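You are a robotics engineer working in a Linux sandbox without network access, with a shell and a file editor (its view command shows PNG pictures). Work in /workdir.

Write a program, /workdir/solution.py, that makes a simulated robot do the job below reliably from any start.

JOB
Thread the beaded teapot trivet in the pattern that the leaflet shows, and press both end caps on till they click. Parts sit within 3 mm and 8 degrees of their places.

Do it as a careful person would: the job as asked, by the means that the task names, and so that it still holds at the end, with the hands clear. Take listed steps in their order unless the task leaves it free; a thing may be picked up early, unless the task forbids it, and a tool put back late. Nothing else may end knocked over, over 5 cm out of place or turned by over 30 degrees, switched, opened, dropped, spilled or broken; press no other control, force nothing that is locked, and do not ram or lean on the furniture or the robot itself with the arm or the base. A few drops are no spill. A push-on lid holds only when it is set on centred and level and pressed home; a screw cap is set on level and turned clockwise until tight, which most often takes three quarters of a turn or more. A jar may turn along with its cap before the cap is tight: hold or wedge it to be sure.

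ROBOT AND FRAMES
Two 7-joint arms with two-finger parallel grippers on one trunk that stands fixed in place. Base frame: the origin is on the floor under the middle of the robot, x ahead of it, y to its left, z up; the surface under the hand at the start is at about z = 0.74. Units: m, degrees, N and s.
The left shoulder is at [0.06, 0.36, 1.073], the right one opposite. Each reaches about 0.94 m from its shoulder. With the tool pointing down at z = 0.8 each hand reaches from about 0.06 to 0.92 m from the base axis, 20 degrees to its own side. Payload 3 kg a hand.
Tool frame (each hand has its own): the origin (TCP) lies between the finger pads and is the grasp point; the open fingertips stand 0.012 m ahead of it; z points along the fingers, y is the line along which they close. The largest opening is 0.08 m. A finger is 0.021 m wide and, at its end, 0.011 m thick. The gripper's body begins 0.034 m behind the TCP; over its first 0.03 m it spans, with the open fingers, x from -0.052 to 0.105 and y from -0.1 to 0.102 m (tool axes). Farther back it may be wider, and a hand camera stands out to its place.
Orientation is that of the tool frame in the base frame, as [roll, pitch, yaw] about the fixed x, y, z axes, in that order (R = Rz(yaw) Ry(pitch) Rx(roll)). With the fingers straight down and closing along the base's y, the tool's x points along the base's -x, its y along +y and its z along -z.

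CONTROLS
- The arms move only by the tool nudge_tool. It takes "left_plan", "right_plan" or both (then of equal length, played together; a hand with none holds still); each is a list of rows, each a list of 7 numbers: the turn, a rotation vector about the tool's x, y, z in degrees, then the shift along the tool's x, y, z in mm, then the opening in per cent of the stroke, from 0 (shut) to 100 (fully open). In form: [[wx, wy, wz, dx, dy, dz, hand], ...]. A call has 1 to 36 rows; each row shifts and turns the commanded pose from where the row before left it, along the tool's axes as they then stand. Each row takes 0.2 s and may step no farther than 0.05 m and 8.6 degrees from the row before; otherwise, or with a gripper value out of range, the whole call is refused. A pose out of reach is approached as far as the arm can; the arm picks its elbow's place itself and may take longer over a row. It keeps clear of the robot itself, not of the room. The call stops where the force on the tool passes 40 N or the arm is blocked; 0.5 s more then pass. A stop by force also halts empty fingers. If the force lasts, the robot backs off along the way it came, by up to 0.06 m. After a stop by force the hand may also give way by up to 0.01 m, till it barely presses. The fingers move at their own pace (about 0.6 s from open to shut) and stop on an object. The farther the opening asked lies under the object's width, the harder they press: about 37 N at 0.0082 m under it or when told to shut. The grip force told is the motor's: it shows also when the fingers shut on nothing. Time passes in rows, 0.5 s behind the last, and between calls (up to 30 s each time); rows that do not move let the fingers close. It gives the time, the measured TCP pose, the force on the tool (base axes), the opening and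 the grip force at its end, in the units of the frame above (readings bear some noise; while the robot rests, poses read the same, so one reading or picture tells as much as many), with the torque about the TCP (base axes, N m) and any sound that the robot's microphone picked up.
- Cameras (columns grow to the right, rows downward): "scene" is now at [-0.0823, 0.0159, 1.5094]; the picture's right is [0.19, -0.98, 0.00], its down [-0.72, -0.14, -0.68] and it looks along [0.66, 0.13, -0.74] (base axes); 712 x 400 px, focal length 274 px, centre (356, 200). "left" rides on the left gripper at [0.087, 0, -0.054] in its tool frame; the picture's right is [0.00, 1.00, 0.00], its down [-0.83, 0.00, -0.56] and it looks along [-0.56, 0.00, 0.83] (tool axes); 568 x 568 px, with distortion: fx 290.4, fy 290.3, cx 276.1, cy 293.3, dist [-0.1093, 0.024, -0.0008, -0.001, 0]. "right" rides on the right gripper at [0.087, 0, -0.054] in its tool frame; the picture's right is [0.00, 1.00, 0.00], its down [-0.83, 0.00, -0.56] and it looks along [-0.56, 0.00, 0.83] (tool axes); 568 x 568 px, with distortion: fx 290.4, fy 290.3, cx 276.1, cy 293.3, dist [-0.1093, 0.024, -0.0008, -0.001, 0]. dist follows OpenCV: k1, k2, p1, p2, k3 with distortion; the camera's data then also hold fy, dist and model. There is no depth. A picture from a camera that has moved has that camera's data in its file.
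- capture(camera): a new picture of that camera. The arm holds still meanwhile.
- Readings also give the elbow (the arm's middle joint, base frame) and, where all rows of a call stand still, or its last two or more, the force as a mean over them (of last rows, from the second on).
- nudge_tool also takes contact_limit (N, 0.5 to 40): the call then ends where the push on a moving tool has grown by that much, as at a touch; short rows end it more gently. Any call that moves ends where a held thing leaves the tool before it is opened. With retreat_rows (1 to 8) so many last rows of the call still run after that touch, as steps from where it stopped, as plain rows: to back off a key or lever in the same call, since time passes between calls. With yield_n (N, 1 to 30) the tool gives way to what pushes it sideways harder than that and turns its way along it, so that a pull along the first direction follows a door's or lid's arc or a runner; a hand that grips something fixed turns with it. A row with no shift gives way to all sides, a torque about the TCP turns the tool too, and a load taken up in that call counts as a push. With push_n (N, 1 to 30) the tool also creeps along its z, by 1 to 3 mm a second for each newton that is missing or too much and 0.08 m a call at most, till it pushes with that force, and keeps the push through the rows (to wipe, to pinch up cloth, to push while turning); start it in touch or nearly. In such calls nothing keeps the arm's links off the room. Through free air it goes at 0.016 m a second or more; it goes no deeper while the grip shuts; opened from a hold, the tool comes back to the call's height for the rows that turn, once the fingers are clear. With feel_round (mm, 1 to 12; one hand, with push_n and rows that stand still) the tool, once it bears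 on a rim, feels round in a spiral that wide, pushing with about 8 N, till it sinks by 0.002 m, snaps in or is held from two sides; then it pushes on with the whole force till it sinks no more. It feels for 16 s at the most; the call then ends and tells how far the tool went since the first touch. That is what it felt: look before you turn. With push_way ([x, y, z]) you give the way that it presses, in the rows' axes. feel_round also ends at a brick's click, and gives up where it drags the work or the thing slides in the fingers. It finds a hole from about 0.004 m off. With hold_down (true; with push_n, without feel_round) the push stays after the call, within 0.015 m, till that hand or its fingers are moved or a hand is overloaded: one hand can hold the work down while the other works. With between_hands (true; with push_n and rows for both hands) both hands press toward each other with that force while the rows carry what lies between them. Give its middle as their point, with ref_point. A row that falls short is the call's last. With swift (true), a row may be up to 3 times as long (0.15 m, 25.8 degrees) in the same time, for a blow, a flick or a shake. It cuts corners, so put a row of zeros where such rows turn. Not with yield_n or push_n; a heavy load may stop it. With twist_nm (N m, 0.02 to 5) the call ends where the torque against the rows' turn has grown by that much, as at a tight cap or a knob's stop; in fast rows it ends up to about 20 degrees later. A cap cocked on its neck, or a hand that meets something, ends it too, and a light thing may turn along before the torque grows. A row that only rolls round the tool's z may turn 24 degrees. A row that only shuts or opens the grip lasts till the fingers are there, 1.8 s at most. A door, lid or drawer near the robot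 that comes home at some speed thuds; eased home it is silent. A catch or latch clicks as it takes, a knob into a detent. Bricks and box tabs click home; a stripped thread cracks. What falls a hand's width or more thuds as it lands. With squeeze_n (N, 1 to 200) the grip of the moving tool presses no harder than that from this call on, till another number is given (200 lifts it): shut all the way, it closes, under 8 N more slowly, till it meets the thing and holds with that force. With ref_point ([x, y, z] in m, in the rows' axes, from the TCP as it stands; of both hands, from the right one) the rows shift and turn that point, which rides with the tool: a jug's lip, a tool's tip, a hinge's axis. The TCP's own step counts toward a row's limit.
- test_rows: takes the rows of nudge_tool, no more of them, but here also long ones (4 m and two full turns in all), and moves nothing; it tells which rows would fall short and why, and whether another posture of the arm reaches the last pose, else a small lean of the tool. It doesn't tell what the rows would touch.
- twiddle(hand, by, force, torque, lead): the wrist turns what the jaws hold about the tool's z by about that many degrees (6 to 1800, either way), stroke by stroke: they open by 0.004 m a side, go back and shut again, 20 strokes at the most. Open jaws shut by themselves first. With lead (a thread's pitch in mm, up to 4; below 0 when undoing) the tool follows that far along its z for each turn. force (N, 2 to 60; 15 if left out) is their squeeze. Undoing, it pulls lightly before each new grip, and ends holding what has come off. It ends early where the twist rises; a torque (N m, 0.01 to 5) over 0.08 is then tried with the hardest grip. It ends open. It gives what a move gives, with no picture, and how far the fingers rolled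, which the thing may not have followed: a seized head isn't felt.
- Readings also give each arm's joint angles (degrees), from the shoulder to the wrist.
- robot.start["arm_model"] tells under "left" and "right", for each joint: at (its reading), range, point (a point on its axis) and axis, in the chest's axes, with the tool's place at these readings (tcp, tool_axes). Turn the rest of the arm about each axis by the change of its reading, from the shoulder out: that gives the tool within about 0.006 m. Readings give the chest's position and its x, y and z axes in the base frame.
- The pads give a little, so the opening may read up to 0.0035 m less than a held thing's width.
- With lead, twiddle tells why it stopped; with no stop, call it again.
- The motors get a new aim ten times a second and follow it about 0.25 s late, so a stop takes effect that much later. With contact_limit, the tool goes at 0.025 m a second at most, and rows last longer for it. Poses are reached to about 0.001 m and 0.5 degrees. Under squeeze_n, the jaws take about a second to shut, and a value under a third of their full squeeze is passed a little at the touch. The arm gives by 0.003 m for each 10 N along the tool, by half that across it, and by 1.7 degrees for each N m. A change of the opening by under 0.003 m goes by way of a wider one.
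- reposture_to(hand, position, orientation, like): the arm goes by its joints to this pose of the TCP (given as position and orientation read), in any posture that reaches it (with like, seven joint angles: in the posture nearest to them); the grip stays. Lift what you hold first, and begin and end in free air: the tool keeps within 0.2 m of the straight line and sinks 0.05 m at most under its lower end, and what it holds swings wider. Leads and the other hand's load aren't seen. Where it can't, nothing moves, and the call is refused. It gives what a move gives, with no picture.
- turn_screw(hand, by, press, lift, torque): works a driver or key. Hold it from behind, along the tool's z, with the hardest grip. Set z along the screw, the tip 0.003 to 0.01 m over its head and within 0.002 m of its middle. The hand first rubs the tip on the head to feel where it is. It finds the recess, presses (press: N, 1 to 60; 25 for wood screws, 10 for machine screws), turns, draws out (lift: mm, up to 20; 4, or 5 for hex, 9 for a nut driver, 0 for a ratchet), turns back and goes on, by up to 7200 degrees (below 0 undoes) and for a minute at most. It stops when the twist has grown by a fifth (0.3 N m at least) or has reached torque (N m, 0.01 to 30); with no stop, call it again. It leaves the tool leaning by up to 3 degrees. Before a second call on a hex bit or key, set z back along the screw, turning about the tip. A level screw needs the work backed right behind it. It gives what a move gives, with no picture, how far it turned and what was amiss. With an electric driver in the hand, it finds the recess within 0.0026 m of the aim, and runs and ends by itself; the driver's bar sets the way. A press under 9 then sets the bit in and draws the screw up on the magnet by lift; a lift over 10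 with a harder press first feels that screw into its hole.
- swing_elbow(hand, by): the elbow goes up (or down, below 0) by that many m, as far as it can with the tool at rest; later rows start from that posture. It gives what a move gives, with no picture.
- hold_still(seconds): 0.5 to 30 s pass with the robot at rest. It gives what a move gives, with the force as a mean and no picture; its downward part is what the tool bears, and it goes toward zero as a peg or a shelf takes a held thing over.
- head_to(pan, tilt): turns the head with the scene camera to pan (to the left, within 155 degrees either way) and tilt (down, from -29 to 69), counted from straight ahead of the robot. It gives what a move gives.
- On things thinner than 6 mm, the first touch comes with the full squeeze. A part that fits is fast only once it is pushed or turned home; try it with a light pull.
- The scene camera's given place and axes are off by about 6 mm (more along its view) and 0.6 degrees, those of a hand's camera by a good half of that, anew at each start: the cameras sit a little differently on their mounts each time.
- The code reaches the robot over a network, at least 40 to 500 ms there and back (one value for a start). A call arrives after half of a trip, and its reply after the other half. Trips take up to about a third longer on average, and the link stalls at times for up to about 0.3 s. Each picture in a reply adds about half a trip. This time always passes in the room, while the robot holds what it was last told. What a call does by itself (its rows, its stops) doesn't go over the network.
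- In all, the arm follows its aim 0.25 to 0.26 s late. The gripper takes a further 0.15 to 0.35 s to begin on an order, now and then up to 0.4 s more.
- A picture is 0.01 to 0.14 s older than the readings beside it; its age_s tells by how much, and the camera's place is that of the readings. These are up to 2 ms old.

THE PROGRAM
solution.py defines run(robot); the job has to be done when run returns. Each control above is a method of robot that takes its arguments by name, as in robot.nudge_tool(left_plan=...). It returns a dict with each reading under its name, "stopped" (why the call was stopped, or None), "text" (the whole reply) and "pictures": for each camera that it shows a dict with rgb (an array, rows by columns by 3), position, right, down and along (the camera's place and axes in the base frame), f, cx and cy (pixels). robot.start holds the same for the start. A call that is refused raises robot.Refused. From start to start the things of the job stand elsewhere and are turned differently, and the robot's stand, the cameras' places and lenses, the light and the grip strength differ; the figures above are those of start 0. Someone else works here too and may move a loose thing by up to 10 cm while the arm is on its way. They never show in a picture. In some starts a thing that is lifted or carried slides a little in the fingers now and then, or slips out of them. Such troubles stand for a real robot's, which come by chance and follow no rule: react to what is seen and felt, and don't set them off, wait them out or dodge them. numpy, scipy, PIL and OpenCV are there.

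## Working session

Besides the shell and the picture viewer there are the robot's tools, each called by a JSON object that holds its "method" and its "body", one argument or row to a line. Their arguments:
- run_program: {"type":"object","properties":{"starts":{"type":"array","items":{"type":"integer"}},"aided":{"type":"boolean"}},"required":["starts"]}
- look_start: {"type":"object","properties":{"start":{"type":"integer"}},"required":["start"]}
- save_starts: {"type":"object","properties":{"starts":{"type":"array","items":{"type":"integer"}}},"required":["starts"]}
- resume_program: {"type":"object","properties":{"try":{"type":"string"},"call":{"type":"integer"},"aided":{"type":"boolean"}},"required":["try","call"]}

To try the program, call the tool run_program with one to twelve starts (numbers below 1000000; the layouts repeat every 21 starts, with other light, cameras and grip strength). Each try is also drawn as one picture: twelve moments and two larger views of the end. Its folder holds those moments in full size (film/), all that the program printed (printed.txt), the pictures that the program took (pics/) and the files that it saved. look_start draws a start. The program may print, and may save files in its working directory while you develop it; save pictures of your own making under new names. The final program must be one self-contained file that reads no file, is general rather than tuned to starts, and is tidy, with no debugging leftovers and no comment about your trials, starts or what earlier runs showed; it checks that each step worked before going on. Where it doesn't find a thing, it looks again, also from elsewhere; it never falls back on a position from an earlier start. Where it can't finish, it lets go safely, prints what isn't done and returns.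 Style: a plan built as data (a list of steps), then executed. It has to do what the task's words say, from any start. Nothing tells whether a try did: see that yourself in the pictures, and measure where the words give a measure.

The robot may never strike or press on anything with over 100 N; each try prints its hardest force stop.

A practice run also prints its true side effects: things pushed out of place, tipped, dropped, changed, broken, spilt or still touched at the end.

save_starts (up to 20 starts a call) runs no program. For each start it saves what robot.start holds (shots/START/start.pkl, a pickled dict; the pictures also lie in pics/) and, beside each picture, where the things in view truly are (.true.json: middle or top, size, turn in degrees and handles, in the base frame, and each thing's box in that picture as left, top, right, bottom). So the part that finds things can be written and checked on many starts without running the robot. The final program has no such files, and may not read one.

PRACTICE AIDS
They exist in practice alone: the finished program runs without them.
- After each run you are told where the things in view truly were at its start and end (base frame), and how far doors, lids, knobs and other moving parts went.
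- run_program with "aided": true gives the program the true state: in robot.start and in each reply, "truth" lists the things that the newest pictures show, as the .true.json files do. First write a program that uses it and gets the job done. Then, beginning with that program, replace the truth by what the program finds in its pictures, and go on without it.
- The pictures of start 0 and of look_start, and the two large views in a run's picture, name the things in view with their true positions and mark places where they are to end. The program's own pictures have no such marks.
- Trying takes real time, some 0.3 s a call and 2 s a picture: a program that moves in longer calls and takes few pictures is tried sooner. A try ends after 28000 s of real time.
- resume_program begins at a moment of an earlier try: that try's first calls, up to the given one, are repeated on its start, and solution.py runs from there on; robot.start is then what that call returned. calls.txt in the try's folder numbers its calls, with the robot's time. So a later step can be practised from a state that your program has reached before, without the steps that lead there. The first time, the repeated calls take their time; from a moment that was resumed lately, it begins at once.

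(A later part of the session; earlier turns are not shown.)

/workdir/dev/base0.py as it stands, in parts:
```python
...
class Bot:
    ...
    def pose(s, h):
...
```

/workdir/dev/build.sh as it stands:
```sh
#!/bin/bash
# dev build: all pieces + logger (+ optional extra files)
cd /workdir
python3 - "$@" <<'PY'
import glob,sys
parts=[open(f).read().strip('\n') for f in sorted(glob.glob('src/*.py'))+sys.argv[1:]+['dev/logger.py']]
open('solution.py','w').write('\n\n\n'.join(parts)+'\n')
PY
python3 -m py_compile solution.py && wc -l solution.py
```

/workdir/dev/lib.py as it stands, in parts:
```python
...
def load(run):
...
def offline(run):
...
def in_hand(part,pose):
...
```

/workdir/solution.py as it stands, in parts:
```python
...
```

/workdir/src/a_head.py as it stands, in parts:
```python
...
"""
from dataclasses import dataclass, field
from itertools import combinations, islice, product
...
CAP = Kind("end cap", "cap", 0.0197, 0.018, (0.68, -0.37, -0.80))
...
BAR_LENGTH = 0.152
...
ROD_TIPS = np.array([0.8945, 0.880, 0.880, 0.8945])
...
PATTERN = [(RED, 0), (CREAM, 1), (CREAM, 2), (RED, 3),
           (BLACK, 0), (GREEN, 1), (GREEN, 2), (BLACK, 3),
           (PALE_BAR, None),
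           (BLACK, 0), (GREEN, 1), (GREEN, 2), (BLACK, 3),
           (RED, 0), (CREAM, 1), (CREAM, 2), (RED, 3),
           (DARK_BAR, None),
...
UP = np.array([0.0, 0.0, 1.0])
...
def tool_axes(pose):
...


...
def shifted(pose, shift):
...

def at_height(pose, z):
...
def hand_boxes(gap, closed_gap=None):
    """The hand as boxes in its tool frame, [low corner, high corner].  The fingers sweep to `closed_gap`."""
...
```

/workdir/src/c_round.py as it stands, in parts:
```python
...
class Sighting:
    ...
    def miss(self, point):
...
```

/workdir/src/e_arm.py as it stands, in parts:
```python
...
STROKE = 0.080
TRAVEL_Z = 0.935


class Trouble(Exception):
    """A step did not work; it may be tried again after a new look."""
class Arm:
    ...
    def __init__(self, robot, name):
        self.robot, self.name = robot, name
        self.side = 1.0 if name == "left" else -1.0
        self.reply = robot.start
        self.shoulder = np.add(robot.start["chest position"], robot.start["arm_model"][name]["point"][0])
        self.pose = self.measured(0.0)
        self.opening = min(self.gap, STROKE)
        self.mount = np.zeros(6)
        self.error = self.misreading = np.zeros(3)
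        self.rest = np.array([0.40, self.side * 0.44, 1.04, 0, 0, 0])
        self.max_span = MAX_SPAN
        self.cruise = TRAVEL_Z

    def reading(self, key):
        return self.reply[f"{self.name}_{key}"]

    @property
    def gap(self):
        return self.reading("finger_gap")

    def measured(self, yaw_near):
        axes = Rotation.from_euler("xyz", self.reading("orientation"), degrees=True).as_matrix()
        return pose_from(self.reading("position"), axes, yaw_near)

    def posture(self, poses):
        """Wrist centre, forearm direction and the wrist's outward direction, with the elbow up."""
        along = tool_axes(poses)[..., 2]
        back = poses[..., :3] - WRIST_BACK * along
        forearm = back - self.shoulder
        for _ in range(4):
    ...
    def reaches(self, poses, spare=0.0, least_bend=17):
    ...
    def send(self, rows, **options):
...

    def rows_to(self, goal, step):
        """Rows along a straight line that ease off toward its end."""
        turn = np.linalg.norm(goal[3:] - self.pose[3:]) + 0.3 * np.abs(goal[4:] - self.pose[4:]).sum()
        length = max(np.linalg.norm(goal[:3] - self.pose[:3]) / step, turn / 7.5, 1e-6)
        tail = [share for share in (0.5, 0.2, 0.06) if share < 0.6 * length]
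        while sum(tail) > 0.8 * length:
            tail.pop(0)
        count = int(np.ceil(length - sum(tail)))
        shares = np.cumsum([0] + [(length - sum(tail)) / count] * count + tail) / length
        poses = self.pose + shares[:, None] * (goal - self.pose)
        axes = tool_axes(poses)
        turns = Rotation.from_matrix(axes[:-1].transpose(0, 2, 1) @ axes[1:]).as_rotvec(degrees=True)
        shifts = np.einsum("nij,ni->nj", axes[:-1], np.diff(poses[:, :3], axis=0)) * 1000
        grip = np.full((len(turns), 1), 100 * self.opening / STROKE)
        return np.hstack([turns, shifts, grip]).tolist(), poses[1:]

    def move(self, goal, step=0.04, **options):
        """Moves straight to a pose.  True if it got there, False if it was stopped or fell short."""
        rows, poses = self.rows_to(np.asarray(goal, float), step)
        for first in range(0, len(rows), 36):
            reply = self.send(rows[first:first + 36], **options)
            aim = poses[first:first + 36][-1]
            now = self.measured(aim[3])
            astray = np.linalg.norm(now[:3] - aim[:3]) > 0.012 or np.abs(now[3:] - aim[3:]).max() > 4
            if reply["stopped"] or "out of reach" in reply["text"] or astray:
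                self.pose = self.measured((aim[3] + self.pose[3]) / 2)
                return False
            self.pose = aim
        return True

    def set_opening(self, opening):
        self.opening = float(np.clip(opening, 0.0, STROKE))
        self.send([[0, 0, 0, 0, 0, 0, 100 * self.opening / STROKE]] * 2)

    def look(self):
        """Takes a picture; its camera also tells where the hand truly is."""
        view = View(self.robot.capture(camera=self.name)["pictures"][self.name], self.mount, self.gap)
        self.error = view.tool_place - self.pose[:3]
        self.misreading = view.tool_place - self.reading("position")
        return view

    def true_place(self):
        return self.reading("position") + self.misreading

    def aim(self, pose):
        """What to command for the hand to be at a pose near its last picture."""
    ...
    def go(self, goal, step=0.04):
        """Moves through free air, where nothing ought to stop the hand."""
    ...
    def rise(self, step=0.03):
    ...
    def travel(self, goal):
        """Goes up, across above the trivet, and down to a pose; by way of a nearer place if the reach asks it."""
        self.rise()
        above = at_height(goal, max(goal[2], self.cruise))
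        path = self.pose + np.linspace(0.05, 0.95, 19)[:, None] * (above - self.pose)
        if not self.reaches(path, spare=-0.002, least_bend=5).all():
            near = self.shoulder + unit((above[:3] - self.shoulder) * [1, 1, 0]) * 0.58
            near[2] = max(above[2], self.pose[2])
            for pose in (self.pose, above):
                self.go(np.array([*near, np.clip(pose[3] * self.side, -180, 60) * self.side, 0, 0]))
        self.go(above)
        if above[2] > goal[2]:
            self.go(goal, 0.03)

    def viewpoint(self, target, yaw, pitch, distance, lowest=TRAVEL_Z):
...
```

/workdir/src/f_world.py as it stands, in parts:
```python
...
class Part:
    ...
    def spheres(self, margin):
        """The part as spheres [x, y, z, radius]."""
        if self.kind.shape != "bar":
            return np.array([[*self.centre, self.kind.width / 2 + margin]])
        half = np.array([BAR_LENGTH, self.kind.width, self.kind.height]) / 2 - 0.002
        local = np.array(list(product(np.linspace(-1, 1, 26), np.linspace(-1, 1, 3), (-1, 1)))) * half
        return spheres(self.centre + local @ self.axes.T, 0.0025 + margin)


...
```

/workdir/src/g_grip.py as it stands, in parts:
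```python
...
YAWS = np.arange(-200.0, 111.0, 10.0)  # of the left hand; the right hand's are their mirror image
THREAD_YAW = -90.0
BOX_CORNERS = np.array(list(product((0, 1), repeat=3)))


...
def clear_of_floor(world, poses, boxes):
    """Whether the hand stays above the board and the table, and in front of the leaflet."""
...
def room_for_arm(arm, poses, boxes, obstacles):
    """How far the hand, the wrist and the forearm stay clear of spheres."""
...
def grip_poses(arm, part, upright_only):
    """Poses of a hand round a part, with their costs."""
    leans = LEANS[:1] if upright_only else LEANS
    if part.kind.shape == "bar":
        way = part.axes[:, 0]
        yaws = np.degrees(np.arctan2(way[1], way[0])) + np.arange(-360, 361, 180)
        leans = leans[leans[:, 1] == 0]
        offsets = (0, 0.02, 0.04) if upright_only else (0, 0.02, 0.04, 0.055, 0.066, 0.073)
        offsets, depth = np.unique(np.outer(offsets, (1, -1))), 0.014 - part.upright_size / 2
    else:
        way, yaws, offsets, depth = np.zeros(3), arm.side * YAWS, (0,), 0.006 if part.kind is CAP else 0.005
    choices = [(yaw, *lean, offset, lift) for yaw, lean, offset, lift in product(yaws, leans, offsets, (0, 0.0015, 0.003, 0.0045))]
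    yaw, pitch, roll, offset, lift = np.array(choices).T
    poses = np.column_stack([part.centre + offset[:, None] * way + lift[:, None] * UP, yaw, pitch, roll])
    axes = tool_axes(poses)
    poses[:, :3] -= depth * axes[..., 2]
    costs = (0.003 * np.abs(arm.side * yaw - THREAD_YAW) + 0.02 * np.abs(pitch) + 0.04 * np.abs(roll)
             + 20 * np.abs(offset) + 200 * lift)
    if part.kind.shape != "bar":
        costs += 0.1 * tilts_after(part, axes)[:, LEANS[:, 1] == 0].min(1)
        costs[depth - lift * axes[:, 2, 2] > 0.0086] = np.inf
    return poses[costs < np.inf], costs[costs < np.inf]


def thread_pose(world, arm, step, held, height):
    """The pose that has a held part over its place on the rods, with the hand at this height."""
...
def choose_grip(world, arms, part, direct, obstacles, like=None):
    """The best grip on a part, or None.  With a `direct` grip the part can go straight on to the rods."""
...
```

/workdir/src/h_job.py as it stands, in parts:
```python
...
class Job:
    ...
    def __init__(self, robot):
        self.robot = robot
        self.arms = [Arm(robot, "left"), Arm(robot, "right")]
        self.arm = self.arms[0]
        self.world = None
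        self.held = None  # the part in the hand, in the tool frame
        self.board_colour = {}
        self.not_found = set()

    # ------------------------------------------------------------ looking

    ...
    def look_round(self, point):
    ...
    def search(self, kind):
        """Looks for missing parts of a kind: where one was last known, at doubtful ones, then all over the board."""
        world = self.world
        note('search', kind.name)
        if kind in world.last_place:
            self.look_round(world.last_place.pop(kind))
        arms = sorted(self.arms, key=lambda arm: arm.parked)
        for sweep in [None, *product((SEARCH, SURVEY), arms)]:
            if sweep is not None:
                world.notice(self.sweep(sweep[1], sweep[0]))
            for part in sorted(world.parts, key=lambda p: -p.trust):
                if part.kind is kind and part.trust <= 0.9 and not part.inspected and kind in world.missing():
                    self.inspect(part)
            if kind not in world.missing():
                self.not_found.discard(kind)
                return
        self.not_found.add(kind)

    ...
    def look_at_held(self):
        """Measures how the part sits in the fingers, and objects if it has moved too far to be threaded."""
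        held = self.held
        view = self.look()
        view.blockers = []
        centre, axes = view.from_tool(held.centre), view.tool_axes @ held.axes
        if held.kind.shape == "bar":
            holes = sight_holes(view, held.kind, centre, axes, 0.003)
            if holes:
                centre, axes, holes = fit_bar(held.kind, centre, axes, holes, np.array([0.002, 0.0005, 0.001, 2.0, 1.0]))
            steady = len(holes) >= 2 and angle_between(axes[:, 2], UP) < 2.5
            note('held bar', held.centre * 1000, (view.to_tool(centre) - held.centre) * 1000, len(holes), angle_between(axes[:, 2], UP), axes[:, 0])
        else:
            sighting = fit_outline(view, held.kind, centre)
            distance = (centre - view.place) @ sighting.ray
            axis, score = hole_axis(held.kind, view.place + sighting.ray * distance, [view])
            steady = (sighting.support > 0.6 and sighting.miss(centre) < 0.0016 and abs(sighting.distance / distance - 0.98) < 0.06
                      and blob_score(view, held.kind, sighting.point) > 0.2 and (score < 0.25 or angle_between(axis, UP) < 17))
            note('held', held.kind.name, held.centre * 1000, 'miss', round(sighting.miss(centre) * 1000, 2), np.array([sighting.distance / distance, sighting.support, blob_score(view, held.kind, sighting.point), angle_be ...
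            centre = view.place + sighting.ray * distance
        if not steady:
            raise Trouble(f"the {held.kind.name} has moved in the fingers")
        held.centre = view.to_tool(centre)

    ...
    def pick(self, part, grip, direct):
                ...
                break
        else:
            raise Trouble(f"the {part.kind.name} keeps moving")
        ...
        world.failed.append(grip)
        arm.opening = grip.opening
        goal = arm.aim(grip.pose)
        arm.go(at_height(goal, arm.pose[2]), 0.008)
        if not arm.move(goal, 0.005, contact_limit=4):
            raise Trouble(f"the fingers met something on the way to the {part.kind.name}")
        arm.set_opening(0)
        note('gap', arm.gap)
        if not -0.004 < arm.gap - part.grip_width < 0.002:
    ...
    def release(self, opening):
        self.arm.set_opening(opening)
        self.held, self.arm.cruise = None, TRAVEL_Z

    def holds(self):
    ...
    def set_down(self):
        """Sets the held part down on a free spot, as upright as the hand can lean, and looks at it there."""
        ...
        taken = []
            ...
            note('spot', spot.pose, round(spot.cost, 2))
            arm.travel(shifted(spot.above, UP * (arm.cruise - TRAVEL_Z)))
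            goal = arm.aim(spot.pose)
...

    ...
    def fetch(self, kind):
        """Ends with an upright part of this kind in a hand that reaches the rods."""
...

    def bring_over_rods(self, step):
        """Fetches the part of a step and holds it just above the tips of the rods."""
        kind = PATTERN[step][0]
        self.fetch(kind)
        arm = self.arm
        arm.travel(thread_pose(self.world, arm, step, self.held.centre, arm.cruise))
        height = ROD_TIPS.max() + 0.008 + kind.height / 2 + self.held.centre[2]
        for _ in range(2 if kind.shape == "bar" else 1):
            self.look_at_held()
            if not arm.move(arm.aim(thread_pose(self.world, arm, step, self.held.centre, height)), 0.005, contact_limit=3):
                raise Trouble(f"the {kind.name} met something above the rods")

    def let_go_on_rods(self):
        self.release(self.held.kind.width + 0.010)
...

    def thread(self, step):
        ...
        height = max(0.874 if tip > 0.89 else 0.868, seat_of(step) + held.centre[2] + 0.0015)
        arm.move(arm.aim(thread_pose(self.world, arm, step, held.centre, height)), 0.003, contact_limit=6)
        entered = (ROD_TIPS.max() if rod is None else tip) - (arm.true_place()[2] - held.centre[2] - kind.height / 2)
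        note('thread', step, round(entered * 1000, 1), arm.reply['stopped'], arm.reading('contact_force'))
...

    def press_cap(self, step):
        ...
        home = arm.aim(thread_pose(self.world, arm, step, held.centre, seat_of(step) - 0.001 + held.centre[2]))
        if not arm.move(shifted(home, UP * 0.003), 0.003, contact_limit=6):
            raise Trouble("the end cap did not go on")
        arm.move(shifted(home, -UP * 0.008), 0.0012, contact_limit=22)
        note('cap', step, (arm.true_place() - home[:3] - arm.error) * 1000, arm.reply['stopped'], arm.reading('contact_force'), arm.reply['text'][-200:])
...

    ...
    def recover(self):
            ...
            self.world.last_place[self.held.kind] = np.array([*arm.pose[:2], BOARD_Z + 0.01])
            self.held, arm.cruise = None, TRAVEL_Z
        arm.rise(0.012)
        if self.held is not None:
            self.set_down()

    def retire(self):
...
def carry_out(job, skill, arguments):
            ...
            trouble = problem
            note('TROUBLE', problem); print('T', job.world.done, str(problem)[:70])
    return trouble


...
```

```bash
cd /workdir; python3 - <<'EOF'
exec(open('dev/lib.py').read())
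for run,s in (('runs/015_start19','right'),('runs/015_start7','left'),('runs/015_start9','left'),('runs/015_start2','right')):
    d=pickle.load(open(run+'/log.pkl','rb')); prev=None; cnt=0
    print(run,s)
    for e in d['log']:
        o=e['out']
        if e['call']=='nudge_tool' and s+'_plan' in e['kw']:
            J=np.array(o[s+'_joint angles'])
            line=(e['n'],len(e['kw'][s+'_plan']),np.round(o[s+'_position'],2),np.round(o[s+'_orientation']),J.round(),np.round(o[s+'_elbow'],2))
            if prev is not None and abs(J[2]-prev[4][2])>25 and max(abs(J[2]),abs(prev[4][2]))>38 and cnt<6:
                print(*prev); print(*line); print(); cnt+=1
            prev=line
EOF
```

```text
runs/015_start19 right
380 17 [ 0.4  -0.44  1.04] [-180.   -0.  180.] [ 42. -54. -50. 153. -40.  73.  21.] [-0.06 -0.56  1.3 ]
430 15 [ 0.79 -0.17  0.94] [-180.   -0. -172.] [ 163.  -60. -125.   67.  -47.   75.   26.] [ 0.36 -0.38  1.19]

437 8 [ 0.79 -0.17  0.98] [-180.   -0. -172.] [ 161.  -62. -117.   63.  -53.   82.   26.] [ 0.36 -0.38  1.19]
438 14 [ 0.68 -0.    0.97] [-180.   -0. -110.] [164. -77. -90.  76. -77.  93. -10.] [ 0.38 -0.36  1.14]

582 6 [ 0.77 -0.11  0.94] [-180.   -0.  -90.] [160. -77. -98.  65. -75.  88. -46.] [ 0.38 -0.39  1.14]
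583 15 [ 0.4  -0.44  1.04] [-180.    0. -180.] [ 61. -77. -60. 150. -58.  93.  35.] [-0.02 -0.65  1.18]

runs/015_start7 left
240 6 [0.67 0.19 0.94] [180.  30. 120.] [ 44.  22. -32. 118.  62.  37. -94.] [0.22 0.27 1.34]
241 19 [0.67 0.16 0.93] [-180.   15. -120.] [ 80.  54. -71. 105.  43.  56.  56.] [0.18 0.11 1.23]

244 5 [0.67 0.16 0.93] [ 180.   15. -120.] [ 80.  54. -70. 105.  42.  56.  56.] [0.19 0.1  1.24]
245 34 [0.68 0.11 0.93] [-180.    0.   10.] [  45.   32.  -26.   98.   16.   54. -157.] [0.25 0.23 1.3 ]

259 10 [0.62 0.04 0.95] [180.  -0. 145.] [ 73.  33. -49. 103.  29.  57. -23.] [0.18 0.17 1.31]
261 26 [0.7  0.17 0.94] [-180.   30.  -20.] [  27.   55.  -20.   53.   12.  104. -189.] [0.34 0.25 1.19]

268 6 [0.67 0.19 0.93] [180.  30. 119.] [ 42.  22. -30. 118.  61.  36. -94.] [0.22 0.26 1.34]
269 19 [0.67 0.16 0.93] [ 180.   16. -120.] [ 81.  54. -71. 105.  43.  57.  56.] [0.18 0.1  1.24]

289 14 [0.4  0.44 1.04] [180.  -0. 180.] [ 42. -52. -49. 153. -39.  72.  20.] [-0.06  0.55  1.31]
387 13 [0.7  0.17 0.94] [179.  -0. 168.] [ 152.  -44. -125.   96.  -40.   62.   28.] [0.31 0.42 1.27]

439 10 [0.62 0.04 1.01] [-180.   -0.  145.] [ 152.  -47. -104.   98.  -48.   74.   22.] [0.31 0.41 1.28]
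441 14 [0.4  0.44 1.04] [180.   0. 180.] [ 54. -66. -57. 152. -51.  84.  30.] [-0.04  0.62  1.24]

runs/015_start9 left
450 13 [0.65 0.4  0.95] [-180.   -0.   15.] [ -48.   22.   47.  117.  -20.   50. -155.] [0.22 0.44 1.35]
452 33 [0.64 0.38 0.95] [-180.   -5. -120.] [-19.  15.  17. 118.  -0.  50.  57.] [0.22 0.39 1.35]

458 11 [0.4  0.44 1.04] [-180.    0.  180.] [-29. -35.  16. 156.  11.  59. -22.] [-0.03  0.28  1.38]
472 20 [ 0.5  -0.22  0.93] [180.  -0.  90.] [ 23.  47.  41.  81. -33.  65. -20.] [0.29 0.2  1.24]

518 13 [0.65 0.4  0.95] [-180.   -0.   15.] [ -69.   41.   73.  114.  -46.   61. -139.] [0.22 0.54 1.3 ]
520 33 [0.64 0.38 0.95] [-180.   -5. -120.] [-41.  19.  40. 118. -10.  51.  64.] [0.22 0.43 1.35]

556 9 [0.69 0.2  0.95] [180.   0.  80.] [-37.  44.  63. 101. -43.  64. -59.] [0.3  0.45 1.28]
558 7 [0.54 0.26 0.95] [180.  -0.  60.] [-77.  32.  90. 136. -42.  53. -77.] [0.18 0.51 1.34]

560 11 [0.53 0.5  0.95] [180.  -0. 120.] [-104.   26.   88.  135.  -36.   50.  -51.] [0.11 0.52 1.35]
562 13 [0.71 0.57 0.95] [ 180.    0. -160.] [-55.  39.  46.  93. -31.  61.  20.] [0.25 0.53 1.28]

582 13 [0.65 0.4  0.95] [180.  -0.  15.] [ -72.   54.   81.  113.  -58.   70. -133.] [0.22 0.59 1.25]
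584 33 [0.64 0.38 0.95] [-180.   -5. -120.] [-52.  23.  52. 117. -18.  53.  70.] [0.22 0.46 1.34]

runs/015_start2 right
399 6 [ 0.58 -0.15  0.94] [180.  15. 140.] [ 10.  11.  14. 128. -27.  37.  85.] [ 0.2  -0.32  1.37]
400 17 [ 0.59 -0.18  0.94] [ 180.   30. -120.] [-56.  25.  70. 140.  -0.  12. -51.] [ 0.21 -0.45  1.35]

407 6 [ 0.61 -0.16  0.94] [-180.   30.   20.] [ -26.   57.   66.   85.  -40.  100. -154.] [ 0.35 -0.41  1.22]
408 29 [ 0.75 -0.16  0.95] [ 180.  -15. -160.] [ -0.  56.  32.  54. -25.  91.   6.] [ 0.36 -0.32  1.19]

416 11 [ 0.58 -0.19  0.95] [ 180.    0. -120.] [-37.  18.  57. 125. -20.  47. -28.] [ 0.21 -0.39  1.36]
418 13 [ 0.76 -0.26  0.95] [180.  -0. 160.] [-16.  38.  31.  87. -21.  61.  40.] [ 0.31 -0.39  1.28]

438 13 [ 0.7  -0.09  0.95] [180.   0. -15.] [ -23.   52.   63.   88.  -48.   70. -117.] [ 0.34 -0.4   1.23]
440 33 [ 0.69 -0.07  0.95] [180.  -5. 120.] [ -0.  36.  30.  90. -13.  59.  92.] [ 0.3  -0.32  1.29]

480 11 [ 0.59 -0.19  0.95] [ 180.    0. -120.] [-39.  18.  58. 124. -21.  48. -28.] [ 0.21 -0.39  1.36]
482 13 [ 0.76 -0.26  0.95] [180.  -0. 160.] [-17.  39.  32.  86. -22.  61.  40.] [ 0.31 -0.39  1.27]

502 13 [ 0.7  -0.09  0.95] [180.   0. -15.] [ -23.   53.   64.   87.  -49.   71. -117.] [ 0.34 -0.4   1.23]
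504 33 [ 0.69 -0.07  0.95] [180.  -5. 120.] [ -1.  36.  30.  90. -14.  59.  92.] [ 0.3  -0.32  1.29]
```

```bash
cd /workdir; cp -r src /tmp/src_v1; python3 - <<'EOF'
import re
def sub(path, old, new, count=1):
    s=open(path).read()
    assert s.count(old)>=1, (path, old)
    open(path,'w').write(s.replace(old,new,count))

# ---- arm
p='src/e_arm.py'
s=open(p).read()
a=s.index('    def rows_to(self'); b=s.index('    def look(self)')
s=s[:a]+'''    def line_to(self, goal, step):
        """Poses along a straight line that ease off toward its end."""
        turn = np.linalg.norm(goal[3:] - self.pose[3:]) + 0.3 * np.abs(goal[4:] - self.pose[4:]).sum()
        length = max(np.linalg.norm(goal[:3] - self.pose[:3]) / step, turn / 7.5, 1e-6)
        tail = [share for share in (0.5, 0.2, 0.06) if share < 0.6 * length]
        while sum(tail) > 0.8 * length:
            tail.pop(0)
        count = int(np.ceil(length - sum(tail)))
        shares = np.cumsum([(length - sum(tail)) / count] * count + tail) / length
        return self.pose + shares[:, None] * (goal - self.pose)

    def follow(self, path, **options):
        """Moves through poses, one to a row.  True if it got to the last, False if it was stopped or fell short."""
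        for first in range(0, len(path), 36):
            poses = np.vstack([self.pose, path[first:first + 36]])
            axes = tool_axes(poses)
            turns = Rotation.from_matrix(axes[:-1].transpose(0, 2, 1) @ axes[1:]).as_rotvec(degrees=True)
            shifts = np.einsum("nij,ni->nj", axes[:-1], np.diff(poses[:, :3], axis=0)) * 1000
            grip = np.full((len(turns), 1), 100 * self.opening / STROKE)
            reply = self.send(np.hstack([turns, shifts, grip]).tolist(), **options)
            now = self.measured(poses[-1, 3])
            astray = np.linalg.norm(now[:3] - poses[-1, :3]) > 0.012 or np.abs(now[3:] - poses[-1, 3:]).max() > 4
            if reply["stopped"] or "out of reach" in reply["text"] or astray:
                self.pose = self.measured((poses[-1, 3] + self.pose[3]) / 2)
                return False
            self.pose = poses[-1]
        return True

    def move(self, goal, step=0.04, **options):
        return self.follow(self.line_to(np.asarray(goal, float), step), **options)

    def set_opening(self, opening, squeeze=FIRM):
        self.opening = float(np.clip(opening, 0.0, STROKE))
        self.send([[0, 0, 0, 0, 0, 0, 100 * self.opening / STROKE]] * 2, squeeze_n=squeeze)

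    def raise_elbow(self):
        """Wide turns of the wrist take the elbow aside, where the arm reaches less and is in its own way."""
        if abs(self.reading("joint angles")[2]) > 30:
            before = self.reading("joint angles")
            self.reply = self.robot.swing_elbow(hand=self.name, by=0.3)
            note('elbow', self.name, before, self.reading("joint angles"), self.reply['text'][-150:].replace('\\n', '|'), np.subtract(self.reading('position'), self.pose[:3]) * 1000)

'''+s[b:]
s=s.replace('''TRAVEL_Z = 0.935
''','''TRAVEL_Z = 0.935
GENTLE, FIRM = 3, 200  # squeezes; a round part that slips from a hard squeeze shoots away
''')
s=s.replace("        self.cruise = TRAVEL_Z\n","")
s=s.replace("self.cruise","TRAVEL_Z")
s=s.replace('''        self.rise()
        above =''','''        self.rise()
        self.raise_elbow()
        above =''')
s=s.replace('''        self.go(above)
        if above[2] > goal[2]:
''','''        self.go(above)
        if above[2] > goal[2]:
            self.raise_elbow()
''')
open(p,'w').write(s)

# ---- grips
p='src/g_grip.py'
sub(p,'0.006 if part.kind is CAP else 0.005','0.0055 if part.kind is CAP else 0.003')
sub(p,'(0, 0.0015, 0.003, 0.0045))]','(0, 0.0015, 0.003, 0.005))]')
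sub(p,'THREAD_YAW = -90.0\n','THREAD_YAW = -90.0\nCARRY_Z, CARRY_STEP, CLIMB_STEP = 0.800, 0.015, 0.022\n')
open(p,'a').write('''

def low_path(world, arm, held, goal):
    """Poses that take a held part to a pose, slowly and as low as can be, so that it stays near if it slips."""
    half = np.abs(held.axes) @ held.size / 2
    droop = 0.01 + 0.4 * (half[0] + abs(held.centre[0])) if held.kind.shape == "bar" else 0.0
    boxes = np.concatenate([hand_boxes(arm.gap), [[held.centre - half, held.centre + half + droop * UP]]])
    obstacles = world.obstacles(None)
    heights = np.arange(CARRY_Z, 0.99, 0.01)
    change = goal - arm.pose
    count = int(max(np.linalg.norm(change[:2]) / CARRY_STEP, np.abs(change[3:]).sum() / 7.5)) + 2
    shares = np.linspace(0, 1, count)
    for late in (0.0, 0.5):
        turned = np.maximum(shares - late, 0) / (1 - late)
        if late:
            shares = np.linspace(0, 1, 2 * count)
            turned = np.maximum(shares - late, 0) / (1 - late)
        track = arm.pose + np.column_stack([np.outer(shares, change[:3]), np.outer(turned, change[3:])])
        needed = np.full(len(track), heights[0])
        for height in heights:
            poses = at_height(track, height)
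            free = (room_for_arm(arm, poses, boxes, obstacles) > 0.008) & clear_of_floor(world, poses, boxes[:-1])
            needed[~free] = height + 0.01
        needed[-1] = goal[2] if goal[2] > 0.89 else max(needed[-1], goal[2])
        rows = np.arange(len(track))
        track[:, 2] = (needed - CLIMB_STEP * np.abs(rows[:, None] - rows)).max(1)
        if arm.reaches(track, spare=-0.003, least_bend=5).all():
            break
    note('path', len(track), late, np.round(track[:, 2] * 1000).astype(int))
    return np.vstack([arm.line_to(track[0], CLIMB_STEP)[:-1], track, track[-1]])
''')

p='src/f_world.py'
sub(p,'''    @property
    def upright_size(self):''','''    @property
    def size(self):
        return np.array([BAR_LENGTH if self.kind.shape == "bar" else self.kind.width, self.kind.width, self.kind.height])

    @property
    def upright_size(self):''')
sub(p,"half = np.array([BAR_LENGTH, self.kind.width, self.kind.height]) / 2 - 0.002","half = self.size / 2 - 0.002")

# ---- job
p='src/h_job.py'
sub(p,'''        if not arm.move(goal, 0.005, contact_limit=4):
            raise Trouble(f"the fingers met something on the way to the {part.kind.name}")
        arm.set_opening(0)
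''','''        if not arm.move(goal, 0.005, contact_limit=4) and arm.true_place()[2] > grip.pose[2] + 0.002:
            raise Trouble(f"the fingers met something on the way to the {part.kind.name}")
        arm.set_opening(0, FIRM if part.kind.shape == "bar" else GENTLE)
''')
sub(p,'''        if part.kind.shape == "bar":
            arm.cruise = TRAVEL_Z + 0.04 + 0.5 * abs(self.held.centre[0])
        arm.go(shifted(goal, UP * grip.hover), 0.012)
        return True
''','''        return True

    def carry(self, goal):
        arm = self.arm
        for _ in range(3):
            arrived = arm.follow(low_path(self.world, arm, self.held, goal))
            if not self.holds():
                raise Trouble(f"the {self.held.kind.name} slipped out")
            if arrived:
                return
            if arm.reply["stopped"]:
                break
            arm.raise_elbow()
        raise Trouble(f"the {self.held.kind.name} could not be carried there")
''')
sub(p,"self.held, self.arm.cruise = None, TRAVEL_Z","self.held = None")
sub(p,"arm.travel(shifted(spot.above, UP * (arm.cruise - TRAVEL_Z)))","self.carry(shifted(spot.pose, UP * 0.02))")
s=open(p).read()
a=s.index('    def bring_over_rods'); b=s.index('    def let_go_on_rods')
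s=s[:a]+'''    def bring_over_rods(self, step):
        """Fetches the part of a step, looks at it beside the rods, and holds it just above their tips."""
        kind, rod = PATTERN[step]
        self.fetch(kind)
        world, arm, held = self.world, self.arm, self.held
        height = (ROD_TIPS.max() if rod is None else ROD_TIPS[rod]) + 0.008 + kind.height / 2 + held.centre[2]
        aside = np.array([-0.046 if arm.pose[0] < world.frame[0] - 0.03 else 0.046, 0.0, 0.0])
        self.carry(shifted(thread_pose(world, arm, step, held.centre, height + 0.002), aside))
        for _ in range(2 if kind.shape == "bar" else 1):
            self.look_at_held()
            arm.go(arm.aim(thread_pose(world, arm, step, held.centre, height)), 0.012)

'''+s[b:]
s=s.replace("0.003, contact_limit=6)\n        entered","0.003, contact_limit=6 if rod is None else 4)\n        entered")
s=s.replace('''        if not arm.move(shifted(home, UP * 0.003), 0.003, contact_limit=6):
            raise Trouble("the end cap did not go on")
''','''        if not arm.move(shifted(home, UP * 0.004), 0.003, contact_limit=4):
            raise Trouble("the end cap did not go on")
        arm.set_opening(0, FIRM)
''')
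s=s.replace('''            self.held, arm.cruise = None, TRAVEL_Z
        arm.rise(0.012)
        if self.held is not None:
            self.set_down()
''','''            self.held = None
        if self.held is not None:
            self.set_down()
        arm.rise(0.012)
''')
s=s.replace("sighting.miss(centre) < 0.0016","sighting.miss(centre) < 0.002")
s=s.replace('''        if kind in world.last_place:
            self.look_round(world.last_place.pop(kind))
''','''        if kind in world.last_place:
            with suppress(Trouble):
                self.look_round(world.last_place.pop(kind))
''')
s=s.replace("note('TROUBLE', problem); print('T', job.world.done, str(problem)[:70])","note('TROUBLE', problem, job.arm.pose); print('T', job.world.done, str(problem)[:70])\n            if 'to be found' in str(problem): break")
open(p,'w').write(s)
sub('src/a_head.py','from dataclasses','from contextlib import suppress\nfrom dataclasses')
EOF
grep -n cruise src/*.py; dev/build.sh; python3 - <<'EOF'
exec(open('/workdir/dev/lib.py').read())
import os; os.chdir('/workdir')
def note(*a): print(*a)
W=pickle.load(open('dev/worlds.pkl','rb')); print(list(W))
w,arms=offline('runs/009_start0')
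for part in w.parts:
    g=choose_grip(w,arms,part,True,w.obstacles(part))
    if g is None: continue
    arm=g.arm; arm.pose=g.pose; arm.reply=dict(arm.reply); arm.reply[arm.name+'_finger_gap']=0.023
    held=in_hand(part,g.pose); keep=w.parts; w.parts=[p for p in keep if p is not part]
    step=8 if part.kind.shape=='bar' else 1
    goal=shifted(thread_pose(w,arm,step,held.centre,0.905 if step==1 else 0.918),np.array([-0.046 if arm.pose[0]<w.frame[0]-0.03 else 0.046,0,0]))
    t=time.time(); print(part.kind.name,g.pose,end=' '); P=low_path(w,arm,held,goal); print(round(time.time()-t,2),np.abs(np.diff(P,axis=0)).max(0)); w.parts=keep
EOF
```

```text
1774 solution.py
['runs/009_start0', 'runs/009_start1', 'runs/009_start10', 'runs/009_start12', 'runs/009_start16', 'runs/009_start19', 'runs/009_start3', 'runs/009_start6']
thick dark bar [   0.7734    0.4475    0.7656 -124.1036    0.        0.    ] path 22 0.0 [800 800 808 830 840 840 840 840 840 840 840 840 840 840 860 870 880 880 880 880 896 918]
0.25 [0.0034 0.0139 0.022  1.6262 0.     0.    ]
red bead [   0.5525   -0.0734    0.7662 -140.        0.        0.    ] path 18 0.0 [800 800 800 800 816 838 860 838 840 838 860 880 880 880 880 880 883 905]
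0.18 [0.0034 0.0145 0.022  2.944  0.     0.    ]
cream bead [  0.7258  -0.019    0.7659 -70.       0.       0.    ] path 14 0.0 [800 800 800 816 838 860 870 880 880 880 880 870 883 905]
0.15 [0.0019 0.0148 0.022  1.5348 0.     0.    ]
black bead [   0.5495   -0.0249    0.7653 -100.        0.        0.    ] path 15 0.0 [800 800 800 804 826 848 870 880 880 880 880 880 870 883 905]
0.16 [0.0043 0.0142 0.022  0.7177 0.     0.    ]
black bead [  0.5524  -0.1569   0.7658 -90.       0.       0.    ] path 24 0.0 [800 800 800 800 800 800 800 800 800 800 800 800 816 838 860 870 880 880 880 880 880 870 883 905]
0.22 [0.0025 0.0144 0.022  0.0021 0.     0.    ]
green bead [  0.7025  -0.077    0.7656 -50.       0.       0.    ] path 18 0.0 [800 800 800 816 838 860 860 860 860 860 870 880 890 890 880 880 883 905]
0.19 [0.0001 0.0147 0.022  2.3502 0.     0.    ]
green bead [   0.5475    0.1215    0.7656 -130.        0.        0.    ] path 7 0.0 [858 880 880 880 880 883 905]
0.09 [0.0103 0.0087 0.022  6.6746 0.     0.    ]
red bead [  0.5506   0.1986   0.7662 -50.       0.       0.    ] path 7 0.0 [848 870 880 880 880 883 905]
0.08 [0.0098 0.0042 0.022  6.6588 0.     0.    ]
cream bead [  0.5228   0.2656   0.7663 -90.       0.       0.    ] path 10 0.0 [826 848 870 880 880 880 880 880 883 905]
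0.1 [0.0096 0.0102 0.022  0.0053 0.     0.    ]
cream bead [  0.5517   0.3935   0.766  -70.       0.       0.    ] path 17 0.0 [800 800 800 800 800 800 800 800 816 838 860 870 880 880 880 883 905]
0.13 [0.0036 0.0137 0.022  1.247  0.     0.    ]
black bead [  0.6545   0.4596   0.7658 -90.       0.       0.    ] path 21 0.0 [800 800 800 800 800 800 800 800 800 800 800 806 828 850 860 880 900 910 900 890 905]
0.19 [0.0024 0.0143 0.022  0.0024 0.     0.    ]
black bead [  0.6735   0.3873   0.7657 -50.       0.       0.    ] path 16 0.0 [800 800 800 800 800 816 838 860 860 880 880 900 900 900 883 905]
0.17 [0.0019 0.0142 0.022  2.6635 0.     0.    ]
green bead [  0.6266   0.5094   0.7657 -90.       0.       0.    ] path 24 0.0 [800 800 800 800 800 800 800 800 800 800 800 800 800 800 800 816 838 860 880 900 920 910 890 905]
0.25 [0.0033 0.0146 0.022  0.0021 0.     0.    ]
end cap [  0.7384   0.3206   0.7656 -90.       0.       0.    ] path 12 0.0 [800 800 816 838 860 870 880 880 880 880 883 905]
0.15 [0.0034 0.0134 0.022  0.0043 0.     0.    ]
```

```bash
cd /workdir; sed -i 's/-0.046 if arm.pose\[0\] < world.frame\[0\] - 0.03 else 0.046/-0.054 if arm.pose[0] < world.frame[0] - 0.03 else 0.054/' src/h_job.py; dev/build.sh
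```

```text
1774 solution.py
```

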